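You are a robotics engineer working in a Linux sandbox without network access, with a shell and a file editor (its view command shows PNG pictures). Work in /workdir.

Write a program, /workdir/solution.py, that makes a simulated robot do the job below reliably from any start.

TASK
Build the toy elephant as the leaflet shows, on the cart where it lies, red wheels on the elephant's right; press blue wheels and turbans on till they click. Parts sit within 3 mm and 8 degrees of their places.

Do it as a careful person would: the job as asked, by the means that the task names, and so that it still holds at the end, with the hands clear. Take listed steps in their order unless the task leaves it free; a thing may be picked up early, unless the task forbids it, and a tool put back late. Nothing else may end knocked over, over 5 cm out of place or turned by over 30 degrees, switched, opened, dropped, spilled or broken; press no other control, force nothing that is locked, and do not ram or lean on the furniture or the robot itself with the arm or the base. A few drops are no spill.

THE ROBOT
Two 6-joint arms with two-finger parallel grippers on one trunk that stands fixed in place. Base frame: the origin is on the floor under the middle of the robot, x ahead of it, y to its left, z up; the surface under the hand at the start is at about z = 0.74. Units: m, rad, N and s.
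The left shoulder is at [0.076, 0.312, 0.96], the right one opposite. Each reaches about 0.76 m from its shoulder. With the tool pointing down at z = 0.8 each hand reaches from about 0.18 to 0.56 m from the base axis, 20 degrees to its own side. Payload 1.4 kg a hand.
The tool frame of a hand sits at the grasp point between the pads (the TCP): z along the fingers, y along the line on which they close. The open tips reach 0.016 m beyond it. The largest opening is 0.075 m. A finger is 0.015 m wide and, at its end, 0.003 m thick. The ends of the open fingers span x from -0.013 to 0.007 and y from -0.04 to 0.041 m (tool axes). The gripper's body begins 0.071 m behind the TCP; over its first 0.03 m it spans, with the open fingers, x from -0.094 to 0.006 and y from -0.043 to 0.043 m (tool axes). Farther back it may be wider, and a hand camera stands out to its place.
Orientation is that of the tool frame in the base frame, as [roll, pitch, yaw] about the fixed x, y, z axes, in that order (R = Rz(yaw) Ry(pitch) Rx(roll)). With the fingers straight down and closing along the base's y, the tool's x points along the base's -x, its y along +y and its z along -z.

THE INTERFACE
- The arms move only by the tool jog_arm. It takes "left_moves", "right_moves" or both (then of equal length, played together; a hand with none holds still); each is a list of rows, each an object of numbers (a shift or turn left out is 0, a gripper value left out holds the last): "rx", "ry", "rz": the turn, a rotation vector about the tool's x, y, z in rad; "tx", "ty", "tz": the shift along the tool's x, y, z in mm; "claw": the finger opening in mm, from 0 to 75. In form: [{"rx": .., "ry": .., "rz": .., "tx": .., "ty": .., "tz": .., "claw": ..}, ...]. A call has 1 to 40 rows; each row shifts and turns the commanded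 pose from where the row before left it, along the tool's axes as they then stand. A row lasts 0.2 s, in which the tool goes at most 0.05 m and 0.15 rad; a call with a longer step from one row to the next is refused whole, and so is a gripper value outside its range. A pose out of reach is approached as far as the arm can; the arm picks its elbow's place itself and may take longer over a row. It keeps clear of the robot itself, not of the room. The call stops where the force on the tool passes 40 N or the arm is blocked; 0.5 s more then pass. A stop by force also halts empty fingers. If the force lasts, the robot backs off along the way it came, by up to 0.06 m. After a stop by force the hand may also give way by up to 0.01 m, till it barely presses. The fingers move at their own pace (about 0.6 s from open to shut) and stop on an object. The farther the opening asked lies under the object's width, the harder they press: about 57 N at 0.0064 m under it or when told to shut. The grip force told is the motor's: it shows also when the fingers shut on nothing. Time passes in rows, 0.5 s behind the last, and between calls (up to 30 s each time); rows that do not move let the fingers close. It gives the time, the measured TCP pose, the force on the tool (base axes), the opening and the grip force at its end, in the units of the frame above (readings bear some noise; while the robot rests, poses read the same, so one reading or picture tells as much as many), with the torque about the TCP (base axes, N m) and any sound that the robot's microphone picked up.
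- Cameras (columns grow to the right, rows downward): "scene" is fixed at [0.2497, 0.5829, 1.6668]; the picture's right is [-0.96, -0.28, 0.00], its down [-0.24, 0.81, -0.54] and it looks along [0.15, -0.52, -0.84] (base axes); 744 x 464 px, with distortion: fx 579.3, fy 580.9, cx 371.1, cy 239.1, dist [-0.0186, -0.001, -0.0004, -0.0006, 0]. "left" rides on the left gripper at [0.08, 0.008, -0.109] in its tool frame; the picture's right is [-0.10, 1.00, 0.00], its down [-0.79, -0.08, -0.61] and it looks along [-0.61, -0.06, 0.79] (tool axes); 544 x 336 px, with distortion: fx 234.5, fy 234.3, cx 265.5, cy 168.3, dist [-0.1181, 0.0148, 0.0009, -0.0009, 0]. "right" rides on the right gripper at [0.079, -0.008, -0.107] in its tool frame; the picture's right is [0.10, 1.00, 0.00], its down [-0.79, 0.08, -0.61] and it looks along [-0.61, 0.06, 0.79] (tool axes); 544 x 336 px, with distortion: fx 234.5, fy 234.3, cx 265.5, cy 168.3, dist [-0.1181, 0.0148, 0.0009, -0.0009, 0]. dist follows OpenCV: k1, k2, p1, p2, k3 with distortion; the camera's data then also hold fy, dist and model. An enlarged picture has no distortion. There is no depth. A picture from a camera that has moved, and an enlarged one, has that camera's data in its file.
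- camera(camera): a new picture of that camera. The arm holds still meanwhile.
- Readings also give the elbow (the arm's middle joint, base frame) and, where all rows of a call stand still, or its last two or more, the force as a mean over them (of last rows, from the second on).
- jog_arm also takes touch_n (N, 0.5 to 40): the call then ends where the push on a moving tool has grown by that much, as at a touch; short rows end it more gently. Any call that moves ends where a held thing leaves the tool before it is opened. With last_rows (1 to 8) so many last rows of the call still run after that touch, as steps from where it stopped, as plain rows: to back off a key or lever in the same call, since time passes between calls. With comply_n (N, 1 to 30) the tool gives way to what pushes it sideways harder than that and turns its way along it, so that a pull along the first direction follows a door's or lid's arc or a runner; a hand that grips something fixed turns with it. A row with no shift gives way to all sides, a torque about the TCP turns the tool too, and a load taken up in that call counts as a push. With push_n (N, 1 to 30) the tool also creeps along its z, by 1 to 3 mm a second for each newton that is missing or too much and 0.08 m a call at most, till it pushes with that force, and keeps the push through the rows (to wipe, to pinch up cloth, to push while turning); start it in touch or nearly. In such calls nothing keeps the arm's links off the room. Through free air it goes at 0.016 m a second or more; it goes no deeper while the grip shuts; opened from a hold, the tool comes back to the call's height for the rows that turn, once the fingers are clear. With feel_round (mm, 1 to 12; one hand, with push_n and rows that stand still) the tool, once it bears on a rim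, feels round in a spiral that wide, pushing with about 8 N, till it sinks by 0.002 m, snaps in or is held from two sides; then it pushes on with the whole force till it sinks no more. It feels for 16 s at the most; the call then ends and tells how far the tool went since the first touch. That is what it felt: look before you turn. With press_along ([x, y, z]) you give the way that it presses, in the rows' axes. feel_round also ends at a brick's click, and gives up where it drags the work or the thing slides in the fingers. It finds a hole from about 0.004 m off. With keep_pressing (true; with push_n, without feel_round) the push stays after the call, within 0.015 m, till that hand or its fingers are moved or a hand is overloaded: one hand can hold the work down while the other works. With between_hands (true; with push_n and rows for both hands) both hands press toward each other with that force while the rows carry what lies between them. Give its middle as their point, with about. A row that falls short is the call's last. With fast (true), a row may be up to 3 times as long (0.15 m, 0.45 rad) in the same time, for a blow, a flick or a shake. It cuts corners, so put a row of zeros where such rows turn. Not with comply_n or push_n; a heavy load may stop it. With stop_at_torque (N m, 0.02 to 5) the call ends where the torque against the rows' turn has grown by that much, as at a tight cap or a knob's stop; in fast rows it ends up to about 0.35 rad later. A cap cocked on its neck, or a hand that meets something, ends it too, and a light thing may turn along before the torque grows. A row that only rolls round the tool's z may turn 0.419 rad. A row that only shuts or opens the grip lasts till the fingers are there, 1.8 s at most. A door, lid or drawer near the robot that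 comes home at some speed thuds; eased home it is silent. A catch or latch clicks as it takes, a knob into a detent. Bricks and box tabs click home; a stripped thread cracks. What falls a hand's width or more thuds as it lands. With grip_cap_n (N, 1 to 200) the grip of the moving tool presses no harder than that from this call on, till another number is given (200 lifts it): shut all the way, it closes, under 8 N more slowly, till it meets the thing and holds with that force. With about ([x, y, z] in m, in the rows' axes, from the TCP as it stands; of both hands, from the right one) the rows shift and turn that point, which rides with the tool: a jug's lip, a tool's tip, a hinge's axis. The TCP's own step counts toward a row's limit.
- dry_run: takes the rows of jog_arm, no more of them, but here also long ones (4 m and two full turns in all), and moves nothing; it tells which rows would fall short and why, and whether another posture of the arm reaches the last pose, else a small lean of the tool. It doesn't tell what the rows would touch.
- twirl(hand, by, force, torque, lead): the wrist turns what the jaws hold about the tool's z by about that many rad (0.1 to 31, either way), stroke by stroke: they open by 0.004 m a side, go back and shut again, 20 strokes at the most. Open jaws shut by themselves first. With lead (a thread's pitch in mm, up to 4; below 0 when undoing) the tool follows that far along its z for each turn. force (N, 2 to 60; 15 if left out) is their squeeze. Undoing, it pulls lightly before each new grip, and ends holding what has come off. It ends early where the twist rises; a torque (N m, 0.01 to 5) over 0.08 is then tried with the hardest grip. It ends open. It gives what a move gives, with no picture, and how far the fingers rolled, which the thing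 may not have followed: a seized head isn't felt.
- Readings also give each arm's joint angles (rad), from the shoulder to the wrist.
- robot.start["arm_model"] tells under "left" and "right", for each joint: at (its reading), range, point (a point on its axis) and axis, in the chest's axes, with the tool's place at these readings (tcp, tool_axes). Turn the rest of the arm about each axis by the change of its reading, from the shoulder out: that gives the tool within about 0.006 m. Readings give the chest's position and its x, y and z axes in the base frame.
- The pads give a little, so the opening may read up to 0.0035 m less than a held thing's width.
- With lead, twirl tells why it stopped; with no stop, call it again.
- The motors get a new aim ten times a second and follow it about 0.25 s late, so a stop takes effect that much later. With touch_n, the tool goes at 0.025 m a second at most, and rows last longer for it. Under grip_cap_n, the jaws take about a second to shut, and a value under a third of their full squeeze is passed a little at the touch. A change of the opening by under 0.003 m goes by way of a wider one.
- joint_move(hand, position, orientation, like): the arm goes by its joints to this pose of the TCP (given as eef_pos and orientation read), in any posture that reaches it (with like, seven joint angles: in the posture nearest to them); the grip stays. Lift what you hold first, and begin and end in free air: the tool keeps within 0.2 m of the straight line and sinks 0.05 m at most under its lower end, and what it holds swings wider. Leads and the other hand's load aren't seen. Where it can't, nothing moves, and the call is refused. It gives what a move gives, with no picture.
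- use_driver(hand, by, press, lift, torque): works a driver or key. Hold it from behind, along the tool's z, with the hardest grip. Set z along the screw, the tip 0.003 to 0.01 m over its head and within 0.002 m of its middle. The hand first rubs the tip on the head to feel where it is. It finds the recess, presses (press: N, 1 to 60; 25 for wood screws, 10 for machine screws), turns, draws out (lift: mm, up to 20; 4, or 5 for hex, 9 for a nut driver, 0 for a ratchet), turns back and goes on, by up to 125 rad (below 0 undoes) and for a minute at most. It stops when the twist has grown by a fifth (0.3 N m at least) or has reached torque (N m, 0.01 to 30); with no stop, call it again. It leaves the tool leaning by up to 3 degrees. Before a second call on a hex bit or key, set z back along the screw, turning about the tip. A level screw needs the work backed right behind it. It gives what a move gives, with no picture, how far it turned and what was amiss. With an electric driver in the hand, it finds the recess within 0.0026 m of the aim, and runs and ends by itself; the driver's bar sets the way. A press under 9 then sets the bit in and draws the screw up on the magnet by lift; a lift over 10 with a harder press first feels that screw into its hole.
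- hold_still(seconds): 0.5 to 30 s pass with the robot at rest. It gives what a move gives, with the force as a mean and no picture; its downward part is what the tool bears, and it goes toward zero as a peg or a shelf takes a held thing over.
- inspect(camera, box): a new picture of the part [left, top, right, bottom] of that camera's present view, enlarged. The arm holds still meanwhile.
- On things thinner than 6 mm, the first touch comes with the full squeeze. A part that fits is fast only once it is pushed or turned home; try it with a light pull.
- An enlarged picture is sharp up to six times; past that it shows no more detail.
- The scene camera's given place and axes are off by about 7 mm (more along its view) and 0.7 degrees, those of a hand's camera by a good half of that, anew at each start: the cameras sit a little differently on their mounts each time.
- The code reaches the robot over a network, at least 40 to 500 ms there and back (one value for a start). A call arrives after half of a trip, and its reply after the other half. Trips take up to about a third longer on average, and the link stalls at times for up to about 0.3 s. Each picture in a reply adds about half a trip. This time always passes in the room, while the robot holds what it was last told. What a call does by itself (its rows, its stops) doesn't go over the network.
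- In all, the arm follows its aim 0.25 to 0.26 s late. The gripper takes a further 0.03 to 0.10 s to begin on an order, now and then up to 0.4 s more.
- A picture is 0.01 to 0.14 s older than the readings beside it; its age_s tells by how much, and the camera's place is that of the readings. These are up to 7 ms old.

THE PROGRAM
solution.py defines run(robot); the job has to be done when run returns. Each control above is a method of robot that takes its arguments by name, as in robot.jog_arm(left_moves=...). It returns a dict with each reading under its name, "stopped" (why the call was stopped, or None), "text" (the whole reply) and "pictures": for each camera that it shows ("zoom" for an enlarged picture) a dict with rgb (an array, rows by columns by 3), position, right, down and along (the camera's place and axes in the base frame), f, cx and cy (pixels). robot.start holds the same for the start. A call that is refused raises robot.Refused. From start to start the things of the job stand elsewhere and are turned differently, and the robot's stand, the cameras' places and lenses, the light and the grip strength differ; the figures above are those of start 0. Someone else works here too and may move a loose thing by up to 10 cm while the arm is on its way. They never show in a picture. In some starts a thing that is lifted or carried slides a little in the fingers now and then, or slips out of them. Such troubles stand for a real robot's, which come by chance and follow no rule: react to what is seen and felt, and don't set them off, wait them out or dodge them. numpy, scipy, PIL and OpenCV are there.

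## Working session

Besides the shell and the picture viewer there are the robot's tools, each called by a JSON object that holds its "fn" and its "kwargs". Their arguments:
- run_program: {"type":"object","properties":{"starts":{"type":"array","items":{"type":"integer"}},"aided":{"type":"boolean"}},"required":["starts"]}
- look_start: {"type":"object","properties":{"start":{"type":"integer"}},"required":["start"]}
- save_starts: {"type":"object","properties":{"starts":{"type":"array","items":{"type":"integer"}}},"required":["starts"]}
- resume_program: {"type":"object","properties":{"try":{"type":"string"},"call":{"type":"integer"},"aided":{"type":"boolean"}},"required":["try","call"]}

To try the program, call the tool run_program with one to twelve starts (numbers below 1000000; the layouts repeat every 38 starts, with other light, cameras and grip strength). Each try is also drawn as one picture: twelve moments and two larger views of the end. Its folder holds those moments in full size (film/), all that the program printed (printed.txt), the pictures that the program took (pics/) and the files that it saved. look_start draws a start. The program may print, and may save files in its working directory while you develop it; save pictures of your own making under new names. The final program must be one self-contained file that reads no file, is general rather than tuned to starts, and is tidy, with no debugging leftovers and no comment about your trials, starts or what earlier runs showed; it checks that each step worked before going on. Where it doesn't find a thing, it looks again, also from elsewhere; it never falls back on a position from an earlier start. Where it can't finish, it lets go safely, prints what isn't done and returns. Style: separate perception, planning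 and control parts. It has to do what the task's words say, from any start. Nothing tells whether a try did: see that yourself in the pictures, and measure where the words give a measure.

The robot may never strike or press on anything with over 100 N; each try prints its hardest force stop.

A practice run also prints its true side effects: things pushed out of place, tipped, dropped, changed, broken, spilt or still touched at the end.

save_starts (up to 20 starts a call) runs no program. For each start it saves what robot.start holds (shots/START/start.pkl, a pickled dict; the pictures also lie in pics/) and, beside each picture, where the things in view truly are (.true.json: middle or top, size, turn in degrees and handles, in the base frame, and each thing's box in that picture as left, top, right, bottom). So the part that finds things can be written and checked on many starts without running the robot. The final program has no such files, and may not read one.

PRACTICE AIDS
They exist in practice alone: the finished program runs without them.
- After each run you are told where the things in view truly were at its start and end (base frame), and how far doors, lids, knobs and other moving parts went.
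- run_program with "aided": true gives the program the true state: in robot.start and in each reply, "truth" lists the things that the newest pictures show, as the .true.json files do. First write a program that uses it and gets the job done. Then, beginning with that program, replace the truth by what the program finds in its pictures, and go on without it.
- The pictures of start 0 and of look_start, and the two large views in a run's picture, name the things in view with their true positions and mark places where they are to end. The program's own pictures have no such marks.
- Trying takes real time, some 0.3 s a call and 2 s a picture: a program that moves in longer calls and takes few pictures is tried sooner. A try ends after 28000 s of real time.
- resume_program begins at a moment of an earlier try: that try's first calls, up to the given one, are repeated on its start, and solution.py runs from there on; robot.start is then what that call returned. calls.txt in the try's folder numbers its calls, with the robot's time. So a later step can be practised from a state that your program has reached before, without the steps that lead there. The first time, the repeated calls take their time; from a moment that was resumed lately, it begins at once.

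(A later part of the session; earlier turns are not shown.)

```bash
cd /workdir && cat src/d_vision.py src/e_belief.py
```

```text
# ======================================================================
# Perception: pictures, and the edges of known shapes in them
# ======================================================================

def tone(rgb):
    """Colours as hue (three numbers) and brightness, scaled so that 1 is a usual misjudgement."""
    rgb = np.asarray(rgb, np.float32) + np.float32(6)
    size = np.sqrt(np.einsum("...i,...i", rgb, rgb))[..., None]
    return np.concatenate([rgb * (8 / size), 2 * np.log(size + 10)], -1)


def dot(a, b):
    return np.einsum("...i,...i", a, b)


def shades(colour):
    """The tone of each colour in full light, and the way from there to its tone in deep shade."""
    lit = tone(colour)
    return np.stack([lit, tone(0.22 * colour + 11) - lit], -2)


def likeness(inner, outer, *due_shades):
    """From 0 to 1: how well the tones on two sides of a line fit the shades that are due there."""
    def nearest(seen, lit, way):
        return lit + way * np.clip(dot(seen - lit, way) / (dot(way, way) + 0.01), 0, 1)[..., None]

    inner_due, outer_due = (nearest(seen, due[..., 0, :], due[..., 1, :]) for seen, due in zip((inner, outer), due_shades))
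    step, due, miss = outer - inner, outer_due - inner_due, inner - inner_due
    both, size = np.maximum(dot(step, due), 0), np.maximum(dot(due, due), 0.2)
    aligned = both * both / (size * (dot(step, step) + 0.02))
    return aligned * np.minimum(1.6 * both / size, 1) / (1 + (dot(miss, miss) / 4) ** 2)


def lookup(image, pixels):
    """The image's values at an array (a, b, 2) of pixel positions."""
    return cv2.remap(image, np.ascontiguousarray(pixels, np.float32), None, cv2.INTER_LINEAR,
                     borderMode=cv2.BORDER_REPLICATE)


class Picture:
    """One picture with its lens; `mount` is the frame of the camera that took it."""

    def __init__(self, data, mount):
        self.mount = mount
        self.rgb = np.asarray(data["rgb"], np.float32)
        self.size = np.array(self.rgb.shape[1::-1])
        self.focal = np.array([data["f"], data.get("fy", data["f"])])
        self.middle = np.array([data["cx"], data["cy"]]) - 0.5
        self.lens = data.get("dist")
        self.gain = None
        self.tones = {}

    def project(self, points):
        """Pixels of points given in the camera's axes."""
        depth = np.maximum(points[..., 2], 1e-3)
        x, y = points[..., 0] / depth, points[..., 1] / depth
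        if self.lens is not None:
            k1, k2, p1, p2 = self.lens[:4]
            x, y = np.clip(x, -5, 5), np.clip(y, -5, 5)
            r = x * x + y * y
            k = 1 + r * (k1 + r * k2)
            x, y = x * k + 2 * p1 * x * y + p2 * (r + 2 * x * x), y * k + 2 * p2 * x * y + p1 * (r + 2 * y * y)
        return np.stack([x, y], -1) * self.focal + self.middle

    def rays(self, pixels):
        """Unit directions, in the camera's axes, through these pixels."""
        rays = np.c_[(pixels - self.middle) / self.focal, np.ones(len(pixels))]
        for _ in range(0 if self.lens is None else 12):
            rays[:, :2] += (pixels - self.project(rays)) / self.focal
        return unit(rays)

    def contains(self, pixels, border=3):
        return ((pixels > border) & (pixels < self.size - 1 - border)).all(-1)

    def toned(self, blur):
        level = int(np.clip(round(2 * np.log2(max(blur, 0.1))), -1, 7))
        if level not in self.tones:
            self.tones[level] = tone(cv2.GaussianBlur(self.rgb, (0, 0), 2 ** (level / 2)))
        return self.tones[level]

    def sight(self, pixels):
        """Directions through these pixels in the base frame."""
        return self.rays(np.asarray(pixels, float)) @ self.mount.pose[:3, :3].T

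    def tinted(self, paint):
        """For each pixel from 0 to 1: how clearly its hue departs from the table's toward this paint's."""
        table, due = tone(COLOURS[[PAINT["table"], paint]] * self.gain)[:, :3]
        hue, way = self.toned(0.7)[..., :3] - table, unit(due - table)
        along = hue @ way
        strong = along > min(0.45 * norm(due - table), 0.5 + 0.2 * norm(due - table))
        return strong * np.clip((along / np.sqrt(dot(hue, hue) + 1e-6) - 0.92) / 0.08, 0, 1)


class Stage:
    """Shapes at given poses, as a camera at the pose `eye` would see them."""

    def __init__(self, picture, eye, placed):
        self.picture, self.eye, self.placed = picture, eye, placed
        self.solids = [(owner, solid, T @ solid.T) for owner, (shape, T) in enumerate(placed) for solid in shape]
        centres = np.array([apply(T, solid.centre) for shape, T in placed for solid in shape]) - eye[:3, 3]
        sine = np.array([solid.radius for _, solid, _ in self.solids]) / np.linalg.norm(centres, axis=1)
        self.toward, self.cone = unit(centres), np.where(sine < 1, np.sqrt(np.abs(1 - sine ** 2)), -1)

    def trace(self, rays):
        """For each ray: the index of the shape that it meets (-1: none), the colour there and the distance."""
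        origin, count = self.eye[:3, 3], len(rays)
        depth, owners = np.full(count, np.inf), np.full(count, -1)
        paints, upward = np.full(count, PAINT["table"]), np.ones(count)
        near = self.toward @ rays.T > self.cone[:, None]
        for k in np.flatnonzero(near.any(1)):
            owner, solid, T = self.solids[k]
            i = np.flatnonzero(near[k])
            local = rays[i] @ T[:3, :3]
            t, normal, paint = solid.hit((origin - T[:3, 3]) @ T[:3, :3], local)
            first = t < depth[i]
            i, normal = i[first], normal[first]
            depth[i], owners[i], paints[i] = t[first], owner, paint[first]
            upward[i] = -(normal @ T[2, :3]) * np.sign(dot(normal, local[first]))
        return owners, COLOURS[paints] * np.interp(upward, (-1, 0, 0.7, 1), (0.35, 0.6, 0.92, 1))[:, None], depth

    def cast(self, rays):
        return self.trace(rays)[:2]

    def depths(self, rays):
        return self.trace(rays)[2]

    def expose(self):
        """Estimates the picture's brightness and colour cast."""
        picture = self.picture
        grid = np.stack(np.meshgrid(*(np.linspace(0.04, 0.96, n) for n in (22, 14))), -1) * picture.size
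        owners, due = self.cast(picture.rays(grid.reshape(-1, 2)) @ self.eye[:3, :3].T)
        seen = lookup(picture.rgb, grid).reshape(-1, 3)
        ratio = np.log((seen + 3) / (due + 3))
        plain = (due.min(1) > 55) & (seen.max(1) < 250) & (np.ptp(ratio, axis=1) < 0.4)
        if plain.sum() < 12:
            picture.gain = np.ones(3)
            return
        level = ratio[plain].mean(1)
        alike = np.abs(level[:, None] - level) < 0.25
        picture.gain = np.exp(np.median(ratio[plain][alike[(alike.sum(1) * np.exp(-level ** 2)).argmax()]], 0))

    def outlines(self, wanted, most=160):
        """The visible edges of the shapes with these indices: {index: Outline}."""
        picture, origin, to_camera = self.picture, self.eye[:3, 3], inv(self.eye)
        if picture.gain is None:
            self.expose()
        points, ways, owners = [], [], []
        for k, (owner, solid, T) in enumerate(self.solids):
            if owner in wanted:
                centre = apply(to_camera @ self.placed[owner][1], solid.centre)
                pixel = max(norm(centre), 80) / picture.focal[0]
                if self.cone[k] > 0.8 and not picture.contains(picture.project(centre), -2.5 * solid.radius / pixel):
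                    continue
                p, w = solid.edges((origin - T[:3, 3]) @ T[:3, :3], max(3 * pixel, min(solid.radius / 14, 9 * pixel)))
                points.append(apply(T, p))
                ways.append(w @ T[:3, :3].T)
                owners.append(np.full(len(p), owner))
        if not points:
            return {}
        points, ways, owners = np.vstack(points), np.vstack(ways), np.concatenate(owners)
        across = np.cross(unit(points - origin), ways)
        keep = picture.contains(picture.project(apply(to_camera, points)), 4) & (dot(across, across) > 0.06)
        points, across, owners = points[keep], unit(across[keep]), owners[keep]

        def beside(offset):
            met, colour = self.cast(unit(np.vstack([points - offset * across, points + offset * across]) - origin))
            return met.reshape(2, -1), shades(np.minimum(colour * picture.gain, 255)).reshape(2, -1, 2, 4)

        met, close = beside(0.02)
        contrast = np.linalg.norm(close[0, :, 0] - close[1, :, 0], axis=1)
        swap = met[0] != owners
        across[swap] *= -1
        close[:, swap] = close[::-1, swap]
        keep = (contrast > 0.45) & (met == owners).any(0)
        points, across, owners, close, contrast = points[keep], across[keep], owners[keep], close[:, keep], contrast[keep]
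        _, far = beside(1.7 * np.linalg.norm(points - origin, axis=1)[:, None] / picture.focal[0])
        clean = np.linalg.norm((far - close)[:, :, 0], axis=2).max(0) < 0.5 * contrast
        found = {}
        for owner in wanted:
            i = np.flatnonzero(clean & (owners == owner))
            if len(i) >= 6:
                i = i[np.linspace(0, len(i) - 1, min(len(i), most)).astype(int)]
                found[owner] = Outline(picture, self.eye, self.placed[owner][1], points[i], across[i], far[:, i])
        return found


class Outline:
    """Points on the edges of one shape, as predicted for one picture, and the picture's edges near them."""

    MODEL_ERROR = np.r_[[0.12] * 3, [0.0015] * 3] ** 2

    def __init__(self, picture, eye, T, points, across, due):
        self.picture, self.eye, self.T, self.points, self.due = picture, eye, T, points, due
        seen = apply(inv(eye), points)
        self.pixels = picture.project(seen)
        rates = np.stack([picture.project(seen + 0.01 * axis) - self.pixels for axis in eye[:3, :3]], -1) / 0.01
        along = unit(np.einsum("nij,nj->ni", rates, np.cross(across, points - eye[:3, 3])))
        normal = along[:, ::-1] * [1, -1]
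        self.normal = normal * np.sign(np.einsum("ni,nij,nj->n", normal, rates, across))[:, None]
        slope = np.einsum("ni,nij->nj", self.normal, rates)
        self.jacobian = np.hstack([slope, np.cross(points - T[:3, 3], slope)])
        self.scale = float(np.median(np.linalg.norm(slope, axis=1)))
        self.noise = np.hypot(0.35, 0.14 * self.scale)
        contrast = dot(due[0, :, 0] - due[1, :, 0], due[0, :, 0] - due[1, :, 0])
        self.clarity, self.support = contrast / (contrast + 3), 0.0

    def doubt(self, covariance):
        """How many pixels the edges may be off, given the covariance of the shape's pose."""
        return float(np.sqrt(max(np.percentile(dot(self.jacobian @ covariance, self.jacobian), 90), 0)))

    def rate(self, steps, pivot, reach, most=90):
        """How well the picture fits after each of these nudges about `pivot`, to within `reach` pixels."""
        i = np.linspace(0, len(self.points) - 1, min(len(self.points), most)).astype(int)
        R = Rotation.from_rotvec(steps[:, 3:]).as_matrix().transpose(0, 2, 1) @ self.eye[:3, :3]
        seen = (self.points[i] - pivot) @ R + ((steps[:, :3] + pivot - self.eye[:3, 3]) @ self.eye[:3, :3])[:, None]
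        pixels, side = self.picture.project(seen), self.normal[i] * reach
        tones = self.picture.toned(0.4 * reach)
        return likeness(lookup(tones, pixels - side), lookup(tones, pixels + side), *self.due[:, i]).mean(1)

    def search(self, reach):
        """Finds the likeliest edges within `reach` pixels across each predicted one."""
        offsets = np.arange(-int(reach) - 3, int(reach) + 4)
        lines = self.pixels[:, None] + offsets[:, None] * self.normal[:, None]
        along = self.normal[:, None, ::-1] * [1, -1]
        profile = sum(lookup(self.picture.rgb, lines + k * along) for k in (-1, 0, 1)) / 3
        tones = tone(profile)
        score = likeness(tones[:, :-4], tones[:, 4:], *self.due[:, :, None])
        slope = profile[:, 2:] - profile[:, :-2]
        way = unit(profile[:, 4:] - profile[:, :-4])
        before, here, after = dot(slope[:, :-2], way), dot(slope[:, 1:-1], way), dot(slope[:, 2:], way)
        score = score * ((here > before) & (here >= after))
        score *= np.sqrt(np.clip(here / (np.max(here * (score > 0.5 * score.max(1)[:, None]), 1)[:, None] + 1e-6), 0, 1))
        place = offsets[2:-2] + np.clip(0.5 * (after - before) / np.maximum(2 * here - before - after, 1e-6), -0.5, 0.5)
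        best = np.argsort(-score, axis=1)[:, :3]
        self.scores, self.offsets = np.take_along_axis(score, best, 1), np.take_along_axis(place, best, 1)

    def evidence(self, step, width):
        """Information matrix and gradient for the shape's pose, after it has been nudged by `step`."""
        miss = self.offsets - (self.jacobian @ step)[:, None]
        width = max(width, 1.8 * self.noise)
        fit = self.scores ** 2 * np.exp(-0.5 * (miss / width) ** 2)
        weight = fit / (fit.sum(1)[:, None] + 0.06)
        self.weights = weight.sum(1)
        self.misses = (weight * miss).sum(1) / (self.weights + 1e-9)
        self.support = float(np.average(self.weights, weights=self.clarity))
        glare = np.tanh(self.due[0, :, 0, 3] - self.due[1, :, 0, 3])
        J = np.c_[self.jacobian, glare]
        weighted = J.T * self.weights / (1.1 * width) ** 2
        H, b = weighted @ J, weighted @ self.misses
        share = H[:6, 6] / (H[6, 6] + 1 / 0.3 ** 2)
        H, b = H[:6, :6] - np.outer(share, H[6, :6]), b[:6] - share * b[6]
        soften = np.linalg.inv(np.eye(6) + H * self.MODEL_ERROR)
        return soften @ H, soften @ b


def best_nudge(outlines, pivot, covariance, tries=400):
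    """A coarse search for the common nudge about `pivot` that lays these outlines on their pictures."""
    random = np.random.default_rng(0)
    weights = np.sqrt([len(o.points) for o in outlines])
    middle, most = np.zeros(6), max(20, 200 // len(outlines))
    for _ in range(6):
        steps = np.vstack([middle, random.multivariate_normal(middle, 1.5 * covariance, tries, check_valid="ignore")])
        score = 0
        for o, weight in zip(outlines, weights / weights.sum()):
            lever = carry(o.T[:3, 3] - pivot)
            reach = np.clip(0.5 * o.doubt(lever @ covariance @ lever.T), 1.5, max(2.5, 4 * o.scale))
            score = score + weight * o.rate(steps, pivot, reach, most)
        elite = steps[np.argsort(-score)[:tries // 20]]
        middle = elite[:4].mean(0)
        covariance = 0.7 * (elite - middle).T @ (elite - middle) / len(elite) + 0.1 * covariance
    return elite[0], float(score.max())


def carry(lever):
    """Turns a nudge about one point into the same nudge about a point `lever` away."""
    M = np.eye(6)
    M[:3, 3:] = [[0, lever[2], -lever[1]], [-lever[2], 0, lever[0]], [lever[1], -lever[0], 0]]
    return M


# ======================================================================
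# Perception: one Gaussian belief over cameras, arms and parts
# ======================================================================

def variances(shift, angle):
    """A pose covariance from spreads in mm and degrees (one number each, or one for each axis)."""
    return np.diag(np.r_[np.ones(3) * shift, np.ones(3) * angle * DEG] ** 2)


def both_turned(R):
    M = np.zeros((6, 6))
    M[:3, :3] = M[3:, 3:] = R
    return M


class Fixed:
    """Something whose pose in its parent is known."""

    def __init__(self, T, parent=None, shape=None):
        self.T, self.parent, self.shape = T, parent, shape

    def locate(self, x):
        """The pose in the base frame for the correction x, and its derivative."""
        return self.mounted(self.T, x)[:2]

    def mounted(self, T, x):
        if self.parent is None:
            return T, np.zeros((6, len(x))), np.eye(3)
        above, J = self.parent.locate(x)
        T = above @ T
        return T, carry(T[:3, 3] - above[:3, 3]) @ J, above[:3, :3]

    @property
    def pose(self):
        return self.T if self.parent is None else self.parent.pose @ self.T


class Frame(Fixed):
    """Something whose pose in its parent is being estimated."""

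    def __init__(self, belief, T, covariance, parent=None, shape=None):
        super().__init__(T, parent, shape)
        self.belief, self.slots = belief, belief.enrol(self, covariance)

    def put(self, T, covariance, parent):
        self.T, self.parent = T, parent
        self.belief.reset(self.slots, covariance)

    def hand_to(self, parent, covariance):
        """Makes it ride on another frame from where it is now."""
        self.put(inv(parent.pose) @ self.pose, covariance, parent)

    def loosen(self, covariance):
        self.belief.P[self.slots, self.slots] += covariance

    def locate(self, x):
        T, J, axes = self.mounted(nudged(self.T, x[self.slots]), x)
        J[:, self.slots] = both_turned(axes)
        return T, J

    def accept(self, x):
        self.T = nudged(self.T, x[self.slots])


class Linkage:
    """The end of an arm: where its joints are read to be, corrected by the errors being estimated.

    These are, six numbers each: the joints' offsets, the pose of the arm's base, the joints' give under load,
    their warp, which changes from one posture to another, and their play, which changes with every move.
    """

    LIKELY = np.r_[np.zeros(9), np.array([0, -0.85, 0, 0, 0.04, 0.03, 0.3, 0.4, 0]) * DEG, np.zeros(12)]
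    SPREAD = np.r_[np.array([0.6, 0.6, 0.7, 2.3, 1.6, 2.5]) * DEG, 9, 3, 3,
                   np.array([0.25, 0.35, 0.1, 0, 0.02, 0.08, 0.15, 0.2, 0,
                             0.02, 0.03, 0.04, 0.1, 0.1, 0.1, 0.06, 0.03, 0.04, 0.07, 0.07, 0.07]) * DEG]
    WARP, PLAY = np.arange(18, 24), np.arange(24, 30)
    BACKLASH = np.array([0.11, 0.02, 0, 0.02, 0.03, 0.04]) * DEG
    DROOP = np.array([0, 0, 0, 0.08, 0.1, 0]) * DEG

    def __init__(self, belief, kinematics):
        self.belief, self.kinematics = belief, kinematics
        self.errors, self.slots = self.LIKELY.copy(), belief.enrol(self, np.diag(self.SPREAD ** 2))
        self.q, self.load, self.slack, self.memo = np.zeros(6), np.zeros(6), np.zeros(6), None

    def read(self, q, sense):
        """Takes new joint readings; `sense` tells which way each joint last turned."""
        change = np.abs(q - self.q).max() / DEG
        self.fade(self.WARP, np.exp(-(change / 25) ** 2))
        self.fade(self.PLAY, np.exp(-change))
        self.q, self.load, self.slack, self.memo = q, self.kinematics.gravity(q), -self.BACKLASH * sense, None

    def fade(self, which, kept):
        slots, P = self.slots.start + which, self.belief.P
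        self.errors[which] *= kept
        P[slots] *= kept
        P[:, slots] *= kept
        P[slots, slots] += (1 - kept ** 2) * self.SPREAD[which] ** 2

    def loosen(self):
        """Allows for an unusual warp in the present posture."""
        slots = self.slots.start + self.WARP
        self.belief.P[slots, slots] += 6 * self.SPREAD[self.WARP] ** 2

    def base(self, errors):
        return shifted(turn(errors[9:12], self.kinematics.base), errors[6:9])

    def bend(self, errors, load):
        return errors[:6] + errors[12:18] * load + errors[self.WARP] + errors[self.PLAY] + self.DROOP * np.tanh(load / 0.05)

    def evaluate(self, errors):
        if self.memo is None or not np.array_equal(self.memo[0], errors):
            q, base = self.q + self.slack + self.bend(errors, self.load), self.base(errors)
            T, J = base @ self.kinematics.forward(q), both_turned(base[:3, :3]) @ self.kinematics.jacobian(q)
            self.memo = errors.copy(), T, np.hstack([J, carry(T[:3, 3] - self.kinematics.base), J * self.load, J, J])
        return self.memo[1:]

    def locate(self, x):
        J = np.zeros((6, len(x)))
        T, J[:, self.slots] = self.evaluate(self.errors + x[self.slots])
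        return T, J

    def accept(self, x):
        self.errors = self.errors + x[self.slots]

    @property
    def pose(self):
        return self.evaluate(self.errors)[0]


class Belief:
    """An iterated Kalman filter whose measurements are the edges of known shapes in pictures."""

    def __init__(self):
        self.P, self.members = np.zeros((0, 0)), []

    def enrol(self, member, covariance):
        slots = slice(len(self.P), len(self.P) + len(covariance))
        self.members.append(member)
        self.P = np.pad(self.P, (0, len(covariance)))
        self.reset(slots, covariance)
        return slots

    def reset(self, slots, covariance):
        self.P[slots], self.P[:, slots] = 0, 0
        self.P[slots, slots] = covariance

    def between(self, frame, other, x=None):
        """Both poses, and how `frame` moves as seen from `other` (in base axes) with the correction."""
        x = np.zeros(len(self.P)) if x is None else x
        (T, J), (eye, eye_J) = frame.locate(x), other.locate(x)
        return T, eye, J - carry(T[:3, 3] - eye[:3, 3]) @ eye_J

    def doubt(self, frame, other):
        J = self.between(frame, other)[2]
        return J @ self.P @ J.T

    def solve(self, x, factors):
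        """The best correction and its covariance, given (derivative, information, gradient) triples at x."""
        H = sum(J.T @ info @ J for J, info, _ in factors)
        b = sum(J.T @ pull for J, _, pull in factors) + H @ x
        used = np.flatnonzero(H.any(0))
        gain = self.P[:, used] @ np.linalg.inv(np.eye(len(used)) + H[np.ix_(used, used)] @ self.P[np.ix_(used, used)])
        P = self.P - gain @ H[used] @ self.P
        return gain @ b[used], (P + P.T) / 2

    def predict(self, pictures, present, wanted, x):
        """(frame, outline, derivative) for each of the wanted frames that each picture should show."""
        placed = [(frame.shape, frame.locate(x)[0]) for frame in present]
        indices = [present.index(frame) for frame in wanted]
        views = []
        for picture in pictures:
            for i, outline in Stage(picture, picture.mount.locate(x)[0], placed).outlines(indices).items():
                views.append((present[i], outline, self.between(present[i], picture.mount, x)[2]))
        return views

    def roughly(self, picture, present, group, x, P):
        """A factor from a coarse search for a group of frames that move as one, or None if not called for."""
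        views = self.predict([picture], present, group, x)
        if not views:
            return None
        _, main, J = max(views, key=lambda view: len(view[1].points))
        if main.doubt(J @ P @ J.T) < max(2.5, 1.2 * main.scale):
            return None
        pivot = main.T[:3, 3]
        step, score = best_nudge([o for _, o, _ in views], pivot, J @ P @ J.T)
        slopes = np.vstack([o.jacobian @ carry(o.T[:3, 3] - pivot) / (1.5 + 0.5 * o.scale) for _, o, _ in views])
        info = 6 * slopes.T @ slopes / len(slopes)
        return (J, info, info @ (step + J @ x)) if score > 0.12 else None

    def fit(self, pictures, present, wanted, searches=()):
        """Fits the pictures without changing the belief; `searches` lists (picture, frames) for coarse searches."""
        x, P, hints, views = np.zeros(len(self.P)), self.P, [], []
        for picture, group in searches:
            hint = self.roughly(picture, present, group, x, P)
            if hint is not None:
                hints.append(hint)
                x, P = self.solve(0 * x, hints)
        for _ in range(4):
            views = self.predict(pictures, present, wanted, x)
            if not views:
                return Fit(0 * x, self.P.copy(), views)
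            start, widths = x, [min(o.doubt(J @ P @ J.T), 10) + o.noise for _, o, J in views]
            for (_, o, _), width in zip(views, widths):
                o.search(3 * width + 2)
            for shrink in (1.5, 1, 0.7, 0.45, 0.3, 0.2, 0.1):
                x, P = self.solve(x, [(J, *o.evidence(J @ (x - start), shrink * width))
                                      for (_, o, J), width in zip(views, widths)])
            moved = np.outer(x - start, x - start)
            if max(o.doubt(J @ moved @ J.T) / (1 + 0.5 * o.scale) for _, o, J in views) < 1.5:
                break
            P = P + 0.1 * moved
        sound = [(J, *o.evidence(J @ (x - start), 0)) for _, o, J in views if o.support > 0.38]
        return Fit(*self.solve(x, sound), views) if sound else Fit(0 * x, self.P.copy(), views)

    def adopt(self, fit):
        self.P = fit.P
        for member in self.members:
            member.accept(fit.x)


class Fit:
    def __init__(self, x, P, views):
        self.x, self.P, self.views = x, P, views

    def outlines(self, *frames):
        return [o for frame, o, _ in self.views if frame in frames]

    def count(self, *frames):
        return sum(len(o.points) for o in self.outlines(*frames))

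    def support(self, *frames):
        """The share of these frames' predicted edges that the pictures bear out."""
        return sum(o.support * len(o.points) for o in self.outlines(*frames)) / max(self.count(*frames), 1)

    def accord(self, *frames):
        """Like the support, but each picture has its say, and one that dissents weighs heavily."""
        says = [(len(o.points) / (len(o.points) + 30), o.support) for o in self.outlines(*frames)]
        return sum(say * np.sqrt(support) for say, support in says) / max(sum(say for say, _ in says), 0.01)

    def best_support(self, frame):
        """The support in the one picture that bears the frame out best."""
        return max((o.support / (1 + 5 / len(o.points)) for o in self.outlines(frame)), default=0)
```

```bash
cd /workdir && cat src/c_shapes.py; ls src dev; cat dev/hooks.py; cat dev/build.py
```

```text
# ======================================================================
# The kit: shapes of the parts and of the holders screwed to the table
# ======================================================================

def holder_shapes():
    """The cradle and the three racks, measured from the middle of the cradle's foot."""
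    cradle = [block(0, 0, 134.1, 59.4, 0, 39, "brown")]
    for side in (-1, 1):
        cradle += [block(0, 34.2 * side, 59.6, 11.5, 0, 48.4, "brown"),
                   block(0, 49.8 * side, 59.6, 20, 0, 5.3, "brown")]
    axle_rack = [block(-75, 200.1, 139.8, 111.8, 0, 11.5, "brown",
                       [oblong(x, 238, 42.6, 15.1) for x in (-115, -35)])]
    for x in (-115, -35):
        fork = [(-11.9, 12), (11.9, 12), (11.9, 29.8), (5.8, 29.8), (5.8, 22), (-5.8, 22), (-5.8, 29.8), (-11.9, 29.8)]
        axle_rack.append(cutout([np.add(fork, (x, 0))], 178.1, 188, "brown"))
    wheel_rack = [block(-75.1, -150, 139.8, 39.8, 0, 11.5, "brown",
                        [oblong(x, -150, 42.6, 15.1) for x in (-115, -35)])]
    ear_rack = [block(100.1, -215.2, 35.8, 149.8, 0, 15.4, "brown",
                      [oblong(100, -187, 8.4, 80), circle(100, -270.4, 5.1)])]
    return cradle, axle_rack, wheel_rack, ear_rack


def cart_shape():
    pockets = [oblong(33.2 * end, 0, 27.8, 29.7) for end in (-1, 1)]
    holes = [circle(113.1 * end, 0, 10.2) for end in (-1, 1)]
    shape = [block(0, 0, 256, 59.8, *layer) for layer in
             ((39, 43.1, "pine"), (43.1, 47.4, "pine", holes), (47.4, 53.1, "pine", holes + pockets))]
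    for x in (-80.1, 80.1):
        shape.append(cutout([oblong(x, 30.2, 25.5, 22), circle(x, 27.8, 6.6, 16)], -29.9, 29.9, "pine"))
        shape.append(cutout([circle(x, 27.8, 6.8, 16)], -28.8, 28.8, "pine"))
        shape.append(cutout([circle(x, 27.8, 5.7, 16)], -28.9, 28.9, "black"))
    return shape


def wheel_shape(paint, hub):
    face = [(11.9, 6.5, "yellow"), (16, 6.5, paint), (22.1, 6.5), (23.7, 4.9)]
    back = [(23.7, 4.9), (22.1, 6.5), (16, 6.5, "yellow"), (11.9, 6.5, paint), (hub, 6.5), (hub, -6.5)]
    return Lathe([(hub, -6.5, paint)] + [(r, -z, *rest) for r, z, *rest in face] + back)


def axle_shape():
    return [wheel_shape("red", 5.2),
            Lathe([(0, -6.5, "beech"), (5.2, -6.5), (5.2, 68.7), (3.5, 70.7), (3.5, 81), (2.6, 82.5), (0, 82.5)])]


def figure_shape(paint, peg):
    body = [(0, 0, paint), (8, 0), (8.8, 1), (8.8, 14.6, "yellow"), (8.8, 17.8, paint), (8.8, 20.8),
            (7.4, 25.5), (5.1, 28.5)]
    head = [(7.9 * np.cos(a), 35.7 + 7.9 * np.sin(a), "beech") for a in np.arange(-54, 91, 18) * DEG]
    if peg:
        head = head[:-2] + [(3.2, 43.3), (3.2, 46.5), (2.3, 47.4), (0, 47.4)]
    return [Lathe(body + head)]


def turban_shape():
    return [Lathe([(0, 5, "orange"), (3.2, 5), (3.2, 0), (8.6, 0), (10.4, 2.5), (10.4, 4.8, "white"),
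                   (10.4, 7.4, "orange"), (10.4, 10.4), (8, 13.5), (4, 15.6), (0, 16)])]


def parasol_shape():
    return [Lathe([(0, 0, "beech"), (3, 0), (4, 1), (4, 70)]),
            Lathe([(0, 70, "yellow"), (27.9, 70), (27.9, 74.1, "orange"), (19.8, 82.1), (17, 83.5),
                   (7, 88), (7, 100), (4.5, 102.7), (0, 102.7)])]


def elephant_shape():
    """Its origin lies on the ground between the feet; the trunk points along +x."""
    side = [(-45.7, 0), (-20.4, 0), (-20.4, 24), (-17.1, 29.5), (-12, 31.4), (12, 31.4), (17.1, 29.5), (20.4, 24), (20.4, 0),
            (45.7, 0), (45.7, 43), (49, 45.9), (64, 47.9), (70, 52.7), (72.5, 50), (72.2, 30), (74.6, 24),
            (81, 18.5), (87, 18), (94.2, 24), (95.5, 28), (90.5, 29.2), (86.5, 27.2), (84.3, 31),
            (84, 38), (93.3, 77), (91, 83), (84.4, 94), (81, 98.9), (74, 101.5), (54.1, 101.5),
            (54.1, 77.3), (46.1, 77.3), (46.1, 101.5), (38.3, 99.6), (32.4, 87.4), (-37, 87.4), (-42.5, 85.5),
            (-49.9, 74), (-53.7, 67), (-45.7, 34)]
    peg = np.vstack([np.c_[oblong(-4, 0, width, width), np.full(4, z)]
                     for width, z in ((9.1, 87), (9.1, 100.4), (6.8, 101.9))])
    tusk = [(62.3, 62.1), (66.2, 54.6), (80, 51.7), (89.8, 57.5), (77.9, 57.6)]
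    return [cutout([side], -13.9, 13.9, "grey"), Hull(peg, "beech"), cutout([tusk], -14.1, 14.1, "white"),
            cutout([circle(74.1, 81.8, 4.3, 12)], -14.1, 14.1, "white"),
            cutout([circle(74.1, 81.8, 2.1, 12)], -14.2, 14.2, "black")]


def ears_shape():
    half = [(14.9, 26.4), (14.9, 8.8), (21, 0), (31, 0), (38.5, 7), (42.3, 17), (45, 30), (46, 40),
            (42.9, 47.5), (36, 51.6), (29, 54.1), (21, 51.9), (10, 49.2), (4, 49.5)]
    return [cutout([half + [(-x, z) for x, z in half[::-1]]], -3.4, 3.4, "pink")]


def saddle_shape():
    half = [(14.7, 34.4), (14.7, 0), (19.5, 0), (19.5, 34.4)]
    walls = [Prism([np.multiply(half, (side, 1))], -26.9, 26.9, "red", pose(R=np.column_stack([Y, Z, X])))
             for side in (-1, 1)]
    return [block(0, 0, 53.8, 39, 34.4, 39.2, "red", [oblong(0, 0, 9.8, 9.8)])] + walls


def seat_shape():
    holes = [circle(-22.5, 0, 9.4), circle(22.5, 0, 9.4), circle(0, 0, 4.3, 16)]
    return [block(0, 0, 69.6, 33.7, 0, 8, "yellow", [oblong(0, 0, 10.4, 10.4)]),
            block(0, 0, 69.6, 33.7, 8, 9.7, "yellow"), block(0, 0, 69.6, 33.7, 9.7, 21.4, "yellow", holes)]


def finger_shape(side):
    """One finger in the tool's axes, its pad on the plane y = 0: the tip, the root and the slide."""
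    tip = [(5, 0, 16), (5.8, 1.9, 16), (-6.3, 0, 16), (-6.3, 1.9, 16), (6.5, 0, 14), (6.4, 2.5, 14)]
    neck = [(6, 0.7, -10), (6.5, 6.4, -10), (-28.5, 0.5, -10), (-29, 6.5, -10)]
    root = [(6.5, 3.6, -50), (7.4, 21.7, -50), (-69, 3.8, -50), (-69, 23.6, -50)]
    slide = box_corners((-94, 2, -67), (5, 23, -50))
    return [Hull(np.multiply(points, (1, side, 1)), padding=padding)
            for points, padding in ((tip + neck, 0), (neck + root, 0), (slide, 3))]


def hand_shape(side):
    """The palm, the motors behind it and the camera on its rod, in the tool's axes."""
    camera = apply(pose((80, 8 * side, -109), ry(-37.5 * DEG)), box_corners((-16, -16, -27), (16, 16, -1)))
    return [*PALM, rod((-44, 0, -90), (-44, 0, -198), 33), Hull(camera, padding=4), rod((-30, 0, -110), (88, 8 * side, -122), 9)]


PALM = [Hull(box_corners((-94, -43, -92), (6, 43, -64)), padding=3)]
HAND_EXTREMES = np.array([(5.5, 0, 16), (-6.3, 0, 16), (105, 0, -118), (93, 0, -100),
                          *product((-94, 5), (-25, 25), [-50]), *product((-94, 5), (-43, 43), [-64]), (-44, 0, -200)])
SIGHT = [rod((80, 0, -109), (8, 0, -6), 4)]
FINGERS = {side: finger_shape(side) for side in (-1, 1)}
LINKS = [[rod(60 * Z, 294 * Z, 41, "white")],
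         [rod(-30 * Z, 282 * Z, 41, "white"), Hull(box_corners((-54, -30, -30), (54, 68, 110)), padding=4)],
         [rod(-30 * Z, 104 * Z, 41), rod((0, 0, 68), (0, 102, 68), 38)]]
TRUNK = [Hull(box_corners((-90, -450, 790), (168, 450, 858))), rod((-40, 0, 850), (-40, 0, 1600), 55),
         *(rod((60, 300 * side, 850), (60, 300 * side, 1005), 88) for side in (-1, 1))]
LEAFLET = Hull(box_corners((0, -210, 0), (2, 210, 297)) @ ry(30 * DEG).T + 11 * Z, "paper")
LEAFLET_STAND = Hull(np.vstack([LEAFLET.corners, box_corners((-6, -210, 0), (190, 210, 1))]), padding=4)
NEIGHBOURS = [Hull(box_corners(*box)) for box in (
    ((-115, -470, 0), (-55, -408, 22)), ((-190, -800, 0), (300, -445, 66)), ((-190, 445, 0), (300, 800, 50)))]
NEIGHBOURS += [Hull(LEAFLET_STAND.corners + (195, 700 * side, 0)) for side in (-1, 1)]
WORK_AREA = np.array([(-240, -440), (340, 430)])
SPARE_AREA = np.array([(-212, -400), (252, 402)])


class Kind:
    """What is known of one sort of part.

    turns: how many turns about its z leave it looking the same (ROUND for a turned part).
    rests: the directions that point down when it lies on the table, the usual one first.
    pinches: (point, closing axis, width, cost) for each way that the fingers may close on it.
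    weight: in N, where it is enough to bend an arm.
    """

    def __init__(self, name, shape, paints, turns, rests, pinches, weight=0.0):
        self.name, self.shape, self.pinches, self.weight = name, shape, pinches, weight
        self.paints = [PAINT[paint] for paint in paints.split()]
        self.round = turns == ROUND
        self.symmetries = np.array([pose(R=rz(2 * np.pi * i / turns)) for i in range(turns)])
        self.points = surface_points(shape, 3)
        self.hulls = [Hull(solid.corners) for solid in shape]
        self.centre = (self.points.min(0) + self.points.max(0)) / 2
        if self.round:
            self.centre[:2] = 0
        self.radius = np.linalg.norm(self.points - self.centre, axis=1).max()
        self.rests = [self.resting(unit(down)) for down in rests]

    def nearest(self, T, other):
        """Of the poses that look the same as T, the one nearest to another."""
        R = T[:3, :3].T @ other[:3, :3]
        angle, period = np.arctan2(R[1, 0] - R[0, 1], R[0, 0] + R[1, 1]), 2 * np.pi / len(self.symmetries)
        return T @ pose(R=rz(angle if self.round else period * np.round(angle / period)))

    def rest_like(self, T):
        """The way of resting that is nearest to this pose."""
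        return max(self.rests, key=lambda rest: ((T @ self.symmetries)[:, 2, :3] @ rest[0][2, :3]).max())

    def resting(self, down):
        """Its pose on the table with its centre over the origin, and the angle after which that pose repeats."""
        R = np.eye(3) if down[2] < -0.999 else pointing(-down).T
        period = 2 * np.pi / (len(self.symmetries) if abs(down[2]) > 0.999 else 1)
        return pose(np.r_[-(R @ self.centre)[:2], -(self.points @ R[2]).min()], R), period


ROUND = 24
FIGURE_PINCHES = [(18 * Z, X, 17.6, 0), (9 * Z, X, 17.6, 0.3)]
CART = Kind("cart", cart_shape(), "pine", 2, [], [])
AXLE = Kind("axle", axle_shape(), "red", ROUND, [(0.966, 0, 0.26), -Z],
            [(16 * X, Z, 13, 0), (-3 * Z, X, 47.4, 2.5), (25 * Z, X, 10.4, 1)])
WHEEL = Kind("wheel", [wheel_shape("blue", 3.8)], "blue", ROUND, [-Z, X],
             [(z * Z, X, 47.4, cost) for z, cost in ((0, 0), (2.5, 0.1), (4.9, 0.3))])
ELEPHANT = Kind("elephant", elephant_shape(), "grey", 1, [-Z, Y, -Y],
                [((15, 0, 68), Y, 27.8, 0), ((-20, 0, 68), Y, 27.8, 1), ((65, 0, 78), Y, 27.8, 1),
                 ((-4, 0, 95), X, 9.1, 2), ((33, 0, 10), X, 25.3, 2)], weight=1.5)
EARS = Kind("ears", ears_shape(), "pink", 2, [Y],
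            [((0, 0, 40), Y, 6.8, 0), ((28, 0, 40), Y, 6.8, 0), ((36, 0, 34), Y, 6.8, 0.2),
             ((30, 0, 17), X, 27.5, 1), ((28, 0, 27), Z, 54, 1)])
SADDLE = Kind("saddle", saddle_shape(), "red", 2, [-Z, Z, Y, X],
              [(30 * Z, Y, 39, 0), (36 * Z, X, 53.8, 0.8), (12 * Z, Y, 39, 1), ((0, 17, 20), X, 53.8, 1)])
SEAT = Kind("seat", seat_shape(), "yellow", 2, [-Z, Z, Y, X],
            [(13 * Z, Y, 33.7, 0), ((20, 0, 13), Y, 33.7, 0.8), (11 * Z, Z, 21.4, 1), (13 * Z, X, 69.6, 2)])
RIDER = Kind("rider", figure_shape("blue", True), "blue", ROUND, [-Z, X], FIGURE_PINCHES)
GUARD = Kind("guard", figure_shape("green", False), "green", ROUND, [-Z, X], FIGURE_PINCHES)
TURBAN = Kind("turban", turban_shape(), "orange", ROUND, [-Z, X, Z], [(7 * Z, X, 20.8, 0), (8.5 * Z, X, 20.8, 0.4)])
PARASOL = Kind("parasol", parasol_shape(), "orange yellow", ROUND, [(0.777, 0, 0.629), (0.945, 0, -0.327)],
               [(26 * Z, X, 8, 0), (48 * Z, X, 8, 0), (72 * Z, X, 55.8, 0.5), (95 * Z, X, 14, 0.3)])
LOOSE_KINDS = (PARASOL, ELEPHANT, SADDLE, SEAT, RIDER, RIDER, GUARD, GUARD, TURBAN, TURBAN)

ACROSS = rx(np.pi / 2)
RACKED = [(AXLE, pose((x, 238, 27.6), ACROSS)) for x in (-115, -35)]
RACKED += [(WHEEL, pose((x, -150, 27.6), ACROSS)) for x in (-115, -35)]
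RACKED += [(EARS, pose((100, -187, 4), rz(np.pi / 2)))]


class Site:
    """A place in the toy: a part of this kind belongs at the pose T on the part at the site `base`.

    It goes in along `way`, by `depth` from where its point `lead` could first touch (both in its own axes).
    `play` is how far (mm, degrees) it can shift there, and `clicks` says that it has to be pressed home.
    It is let go `short` of its place where a finger would be caught.
    """

    def __init__(self, name, kind, base, T, depth, play, way=-Z, lead=0, clicks=False, short=0):
        self.name, self.kind, self.base, self.T, self.short = name, kind, base, T, short
        self.depth, self.play, self.way, self.lead, self.clicks = depth, play, way, lead * Z, clicks


def leaflet_steps():
    """The sites in the leaflet's order. The elephant faces the robot, which puts the red wheels on its right."""
    ends = (("front", -1), ("rear", 1))
    axles = [Site(f"{end} axle", AXLE, None, pose((80.1 * s, 37, 27.6), ACROSS), 75.5, ((0.6, 1, 0.6), 0.5), Z, 82.5,
                  short=13) for end, s in ends]
    wheels = [Site(f"{end} blue wheel", WHEEL, axle, pose(76.3 * Z), 12.7, (0.3, 1), lead=-6.5, clicks=True)
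              for (end, _), axle in zip(ends, axles)]
    elephant = Site("elephant", ELEPHANT, None, pose(47.9 * Z, rz(np.pi)), 5.7, (0.7, 0.6))
    ears = Site("ears", EARS, elephant, pose((50.1, 0, 52.1), rz(np.pi / 2)), 49.5, (0.6, 1.5), lead=26.4)
    saddle = Site("saddle", SADDLE, elephant, pose((-4, 0, 54.4)), 34.5, (0.4, 1), lead=15)
    seat = Site("seat", SEAT, elephant, pose((-4, 0, 94.2)), 8.5, (0.4, 2))
    riders = [Site(f"{end} rider", RIDER, seat, pose((-22.5 * s, 0, 9.9)), 12, (0.4, 0.7)) for end, s in ends[::-1]]
    turbans = [Site(f"{end} turban", TURBAN, rider, pose(42 * Z), 6, (0.3, 2), clicks=True)
               for (end, _), rider in zip(ends[::-1], riders)]
    parasol = Site("parasol", PARASOL, seat, pose(9.9 * Z), 12, (0.3, 2))
    guards = [Site(f"{end} guard", GUARD, None, pose((113.1 * s, 0, 43.2)), 10.2, (0.6, 0.7)) for end, s in ends[::-1]]
    return [*axles, *wheels, elephant, ears, saddle, seat, *riders, *turbans, parasol, *guards]


SITES = leaflet_steps()
dev:
ba.py
ba0.py
build.py
c_shapes.tpl
calls.py
ed.py
fake.py
hooks.py
leaf.py
leaflets.pkl
load.py
log.py
mont.py
moves.py
off.py
pix.py
plot.py
poses.pkl
rect.py
sh.py
shape.json
shp.py
simple_arm.py
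smoke.py
snap.py
state.py
t1.py
t10.py
t11.py
t12.py
t13.py
t14.py
t15.py
t16.py
t17.py
t18.py
t19.py
t2.py
t20.py
t21.py
t22.py
t23.py
t24.py
t25.py
t26.py
t27.py
t28.py
t29.py
t3.py
t30.py
t31.py
t32.py
t33.py
t34.py
t35.py
t36.py
t37.py
t38.py
t39.py
t4.py
t40.py
t41.py
t42.py
t43.py
t44.py
t45.py
t46.py
t47.py
t48.py
t49.py
t5.py
t50.py
t6.py
t7.py
t8.py
t9.py
tr.sh
trk.py

src:
a_geometry.py
b_solids.py
c_shapes.py
d_vision.py
e_belief.py
f_world.py
g_plan.py
h_control.py
i_lookout.py
j_fitter.py
k_builder.py

import time as _time, traceback as _tb, functools as _ft
np.set_printoptions(precision=1, suppress=True, linewidth=200)
class _G: depth=0; calls=0; t=0; truth=[]; n=0; b=None; t0=_time.time(); pics=True; last=None
_G.out=open('trace.txt','w')
def _say(*a): print(f'[{_G.calls}]'+' '*_G.depth,*a,flush=True,file=_G.out)
_print=print
def print(*a,**k):
    if not k:_say('##',*a)
    else:_print(*a,**k)
def _name(a):
    if isinstance(a,Part): return a.kind.name
    if isinstance(a,(Hand,Site,Camera)): return a.name
    if isinstance(a,Stance): return f'<{a.hand.name} c{a.cost:.1f} z{a.tool[:3,2].round(2).tolist()} x{a.tool[:3,0]} at{a.tool[:3,3]} o{a.opening:.0f}{" askew"*int(a.askew)}>'
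    if isinstance(a,Transfer): return f'<{a.part.kind.name} {a.cost:.1f} to {a.place.site.name if a.place.site else a.place.T[:3,3]}>'
    if isinstance(a,(bool,np.bool_,int,float,type(None))): return f'{a:.1f}' if isinstance(a,float) else str(a)
    return '.'
def _trace(cls,name,after=None,before=True):
    f=getattr(cls,name)
    def g(self,*a,**k):
        if before:_say(name,*map(_name,a))
        _G.depth+=1
        try:r=f(self,*a,**k)
        finally:_G.depth-=1
        if after:
            s=after(self,r,*a)
            if s is not None:_say(f' {name} ->',s)
        return r
    setattr(cls,name,g)
_TN={'axle':'axle','wheel':'blue wheel','elephant':'wooden elephant'}
def _err(p):
    c=[np.array(t['centre'])*1e3 for t in _G.truth if 'centre' in t and t['name'].endswith(_TN.get(p.kind.name,p.kind.name))]
    return min((p.centre-x for x in c),key=norm) if c else ''
def _sheet(tag,w,pictures):
    if not _G.pics or not pictures:return
    views=w.belief.predict(pictures,w.present(),w.things()+[f for h in w.hands.values() for f in (h,*h.fingers)],np.zeros(len(w.belief.P)));ims=[]
    for pic in pictures:
        im=np.clip(pic.rgb,0,255).astype(np.uint8).copy()
        for f,o,J in views:
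            if o.picture is pic:
                o.search(3);o.evidence(np.zeros(6),0)
                for u,k in zip(o.pixels,o.weights):cv2.circle(im,tuple(int(v) for v in np.round(u*16)),14,(0,255,0) if k>.5 else (255,0,255),-1,cv2.LINE_AA,4)
        ims.append(cv2.resize(im,(im.shape[1]*380//im.shape[0],380),interpolation=cv2.INTER_AREA))
    _G.n+=1;cv2.imwrite(f'v{_G.calls:04d}_{tag}.jpg',np.hstack(ims)[...,::-1],[1,88])
_fit=World.fit
def _fit2(self,*a,**k):
    _G.last=_fit(self,*a,**k);_G.fits.append(_G.last);del _G.fits[:-6];return _G.last
_G.fits=[];World.fit=_fit2
def _followed(w,r,p,pics,*a):
    _sheet(p.kind.name,w,pics)
    d=np.sqrt(np.abs(np.diag(w.belief.doubt(p,w.bench))))
    return f"{p.kind.name} {r} "+' / '.join(' '.join(f'{o.picture.mount.name[0]}{o.support:.2f}x{len(o.points)}' for o in f.outlines(p)) for f in _G.fits)+f' err{_err(p)} sd{d[:3].round(2).tolist()}'+(f' inhand{p.T[:3,3]}{p.T[:3,2].round(3).tolist()} w{p.parent.opening:.1f}' if isinstance(p.parent,Hand) else '')
def _observed(w,r,pics):
    _sheet('obs',w,pics);return f'{pics[0].mount.name} {r.support(*w.things()):.2f}x{r.count(*w.things())} cart{_err(w.cart)}'
def _state(i,r,*a):
    m=i.miss();return f'{_name(r)} {a[0]:.1f} d={i.distance():.1f} lat{m-i.way*(m@i.way)} F{np.array(_G.reply[i.hand.name+"_contact_force"])}'
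_follow=World.follow
def _follow2(w,p,pics,strays,guesses=(),**k):
    _G.fits.clear()
    if pics:_dump(f's{_G.calls:04d}',dict(world=get_state(w),part=w.belief.members.index(p),calls=[q.call for q in pics],strays=strays,guesses=guesses,truth=_G.truth))
    return _follow(w,p,pics,strays,guesses,**k)
World.follow=_follow2
_pinit=Picture.__init__
def _pinit2(s,*a):_pinit(s,*a);s.call=_G.calls
Picture.__init__=_pinit2
def _dump(n,d):
    import gzip,os
    os.makedirs('snap',exist_ok=True);_pk.dump(d,gzip.open(f'snap/{n}.gz','wb',1))
_advance=Builder.advance
def _advance2(b,site):
    _dump(f'a{_G.calls:04d}',dict(world=get_state(b.world),arms={h.name:{k:v for k,v in vars(a).items() if isinstance(v,np.ndarray)} for h,a in b.drive.arms.items()}))
    _say('ADVANCE',site.name,f't={_G.reply["t"]:.0f} real={_time.time()-_G.t0:.0f} cpu={_time.process_time():.0f}');return _advance(b,site)
Builder.advance=_advance2
_trace(World,'follow',_followed,False);_trace(World,'observe',_observed,False)
_trace(World,'find',lambda w,r,p,pic,*a:f'{p.kind.name} {r} {pic.mount.name} {_err(p) if r else ""} {p.centre if r else ""} up{p.pose[2,2]:.2f}',False)
_trace(World,'align',lambda w,r,fr,pic:f'{r} {pic.mount.name} {pic.mount.T[:3,3]} leaflet {w.leaflet.T[:3,3]}',False)
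_trace(Planner,'next_carry',lambda s,r,*a:_name(r))
_trace(Planner,'route',lambda s,r,h,*a:(f'{h.name} {r.leaving} {r.arriving}' if r.leaving.any() or r.arriving.any() else None) if r else 'NO PATH',False)
_trace(Lookout,'view',lambda s,r,h,p,*a:f'{h.name} {r} {h.camera.pose[:3,3]-p}',False)
for _n in ('take','bring','set_down','insert','back'):_trace(Fitter,_n)
for _n in ('settle','feed','stir','lean'):_trace(Insertion,_n,_state,False)
def _sits(b,r,site):
    if p:=b.world.part_at(site):
        m=gap(p.pose,p.kind.nearest(b.world.goal(site),p.pose));return f'{site.name} {b.misfit(site):.2f} {m[:3]} {m[3:]/DEG}'
    return 'LOST'
_trace(Builder,'inspect',_sits,False);_trace(Fitter,'put_back')
class _Spy(Logged):
    def _w(s,n,kw,r):
        Logged._w(s,n,kw,r);_G.calls+=n!='start'
        if r.get('truth') and (n in('camera','inspect')):_G.truth=r['truth']+[t for t in _G.truth if t['name'] not in {u['name'] for u in r['truth']}]
        if 't' in r:_G.reply=r
        for l in r['text'].split('\n'):
            if not l.startswith(('left_','right_','t:','chest','truth','taken','left joints','right joints')) and 'of its own' not in l:_say('!!',l[:300])
_run=run
def run(robot):
    try:_run(_Spy(robot))
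    except Exception:_say('EXC',_tb.format_exc()[-500:])
    _print(*[l for l in open('trace.txt') if '##' in l or 'EXC' in l][-6:],end='',sep='');_say('END robot time',_G.reply['t'],'cpu',round(_time.process_time()))
import glob,os,sys
W='/workdir/'
def source(upto='z'):
    return ''.join(open(f).read() for f in sorted(glob.glob(W+'src/[a-z]_*.py')) if os.path.basename(f)[0]<=upto)
if __name__=='__main__':
    s=source()
    if 'final' not in sys.argv:
        s+='\n'+open(W+'dev/log.py').read()+open(W+'dev/state.py').read()+open(W+'dev/hooks.py').read()
        for f in sys.argv[1:]:s+='\n'+(open(f).read() if os.path.exists(f) else f)+'\n'
    open(W+'solution.py','w').write(s);compile(s,'solution.py','exec')
```

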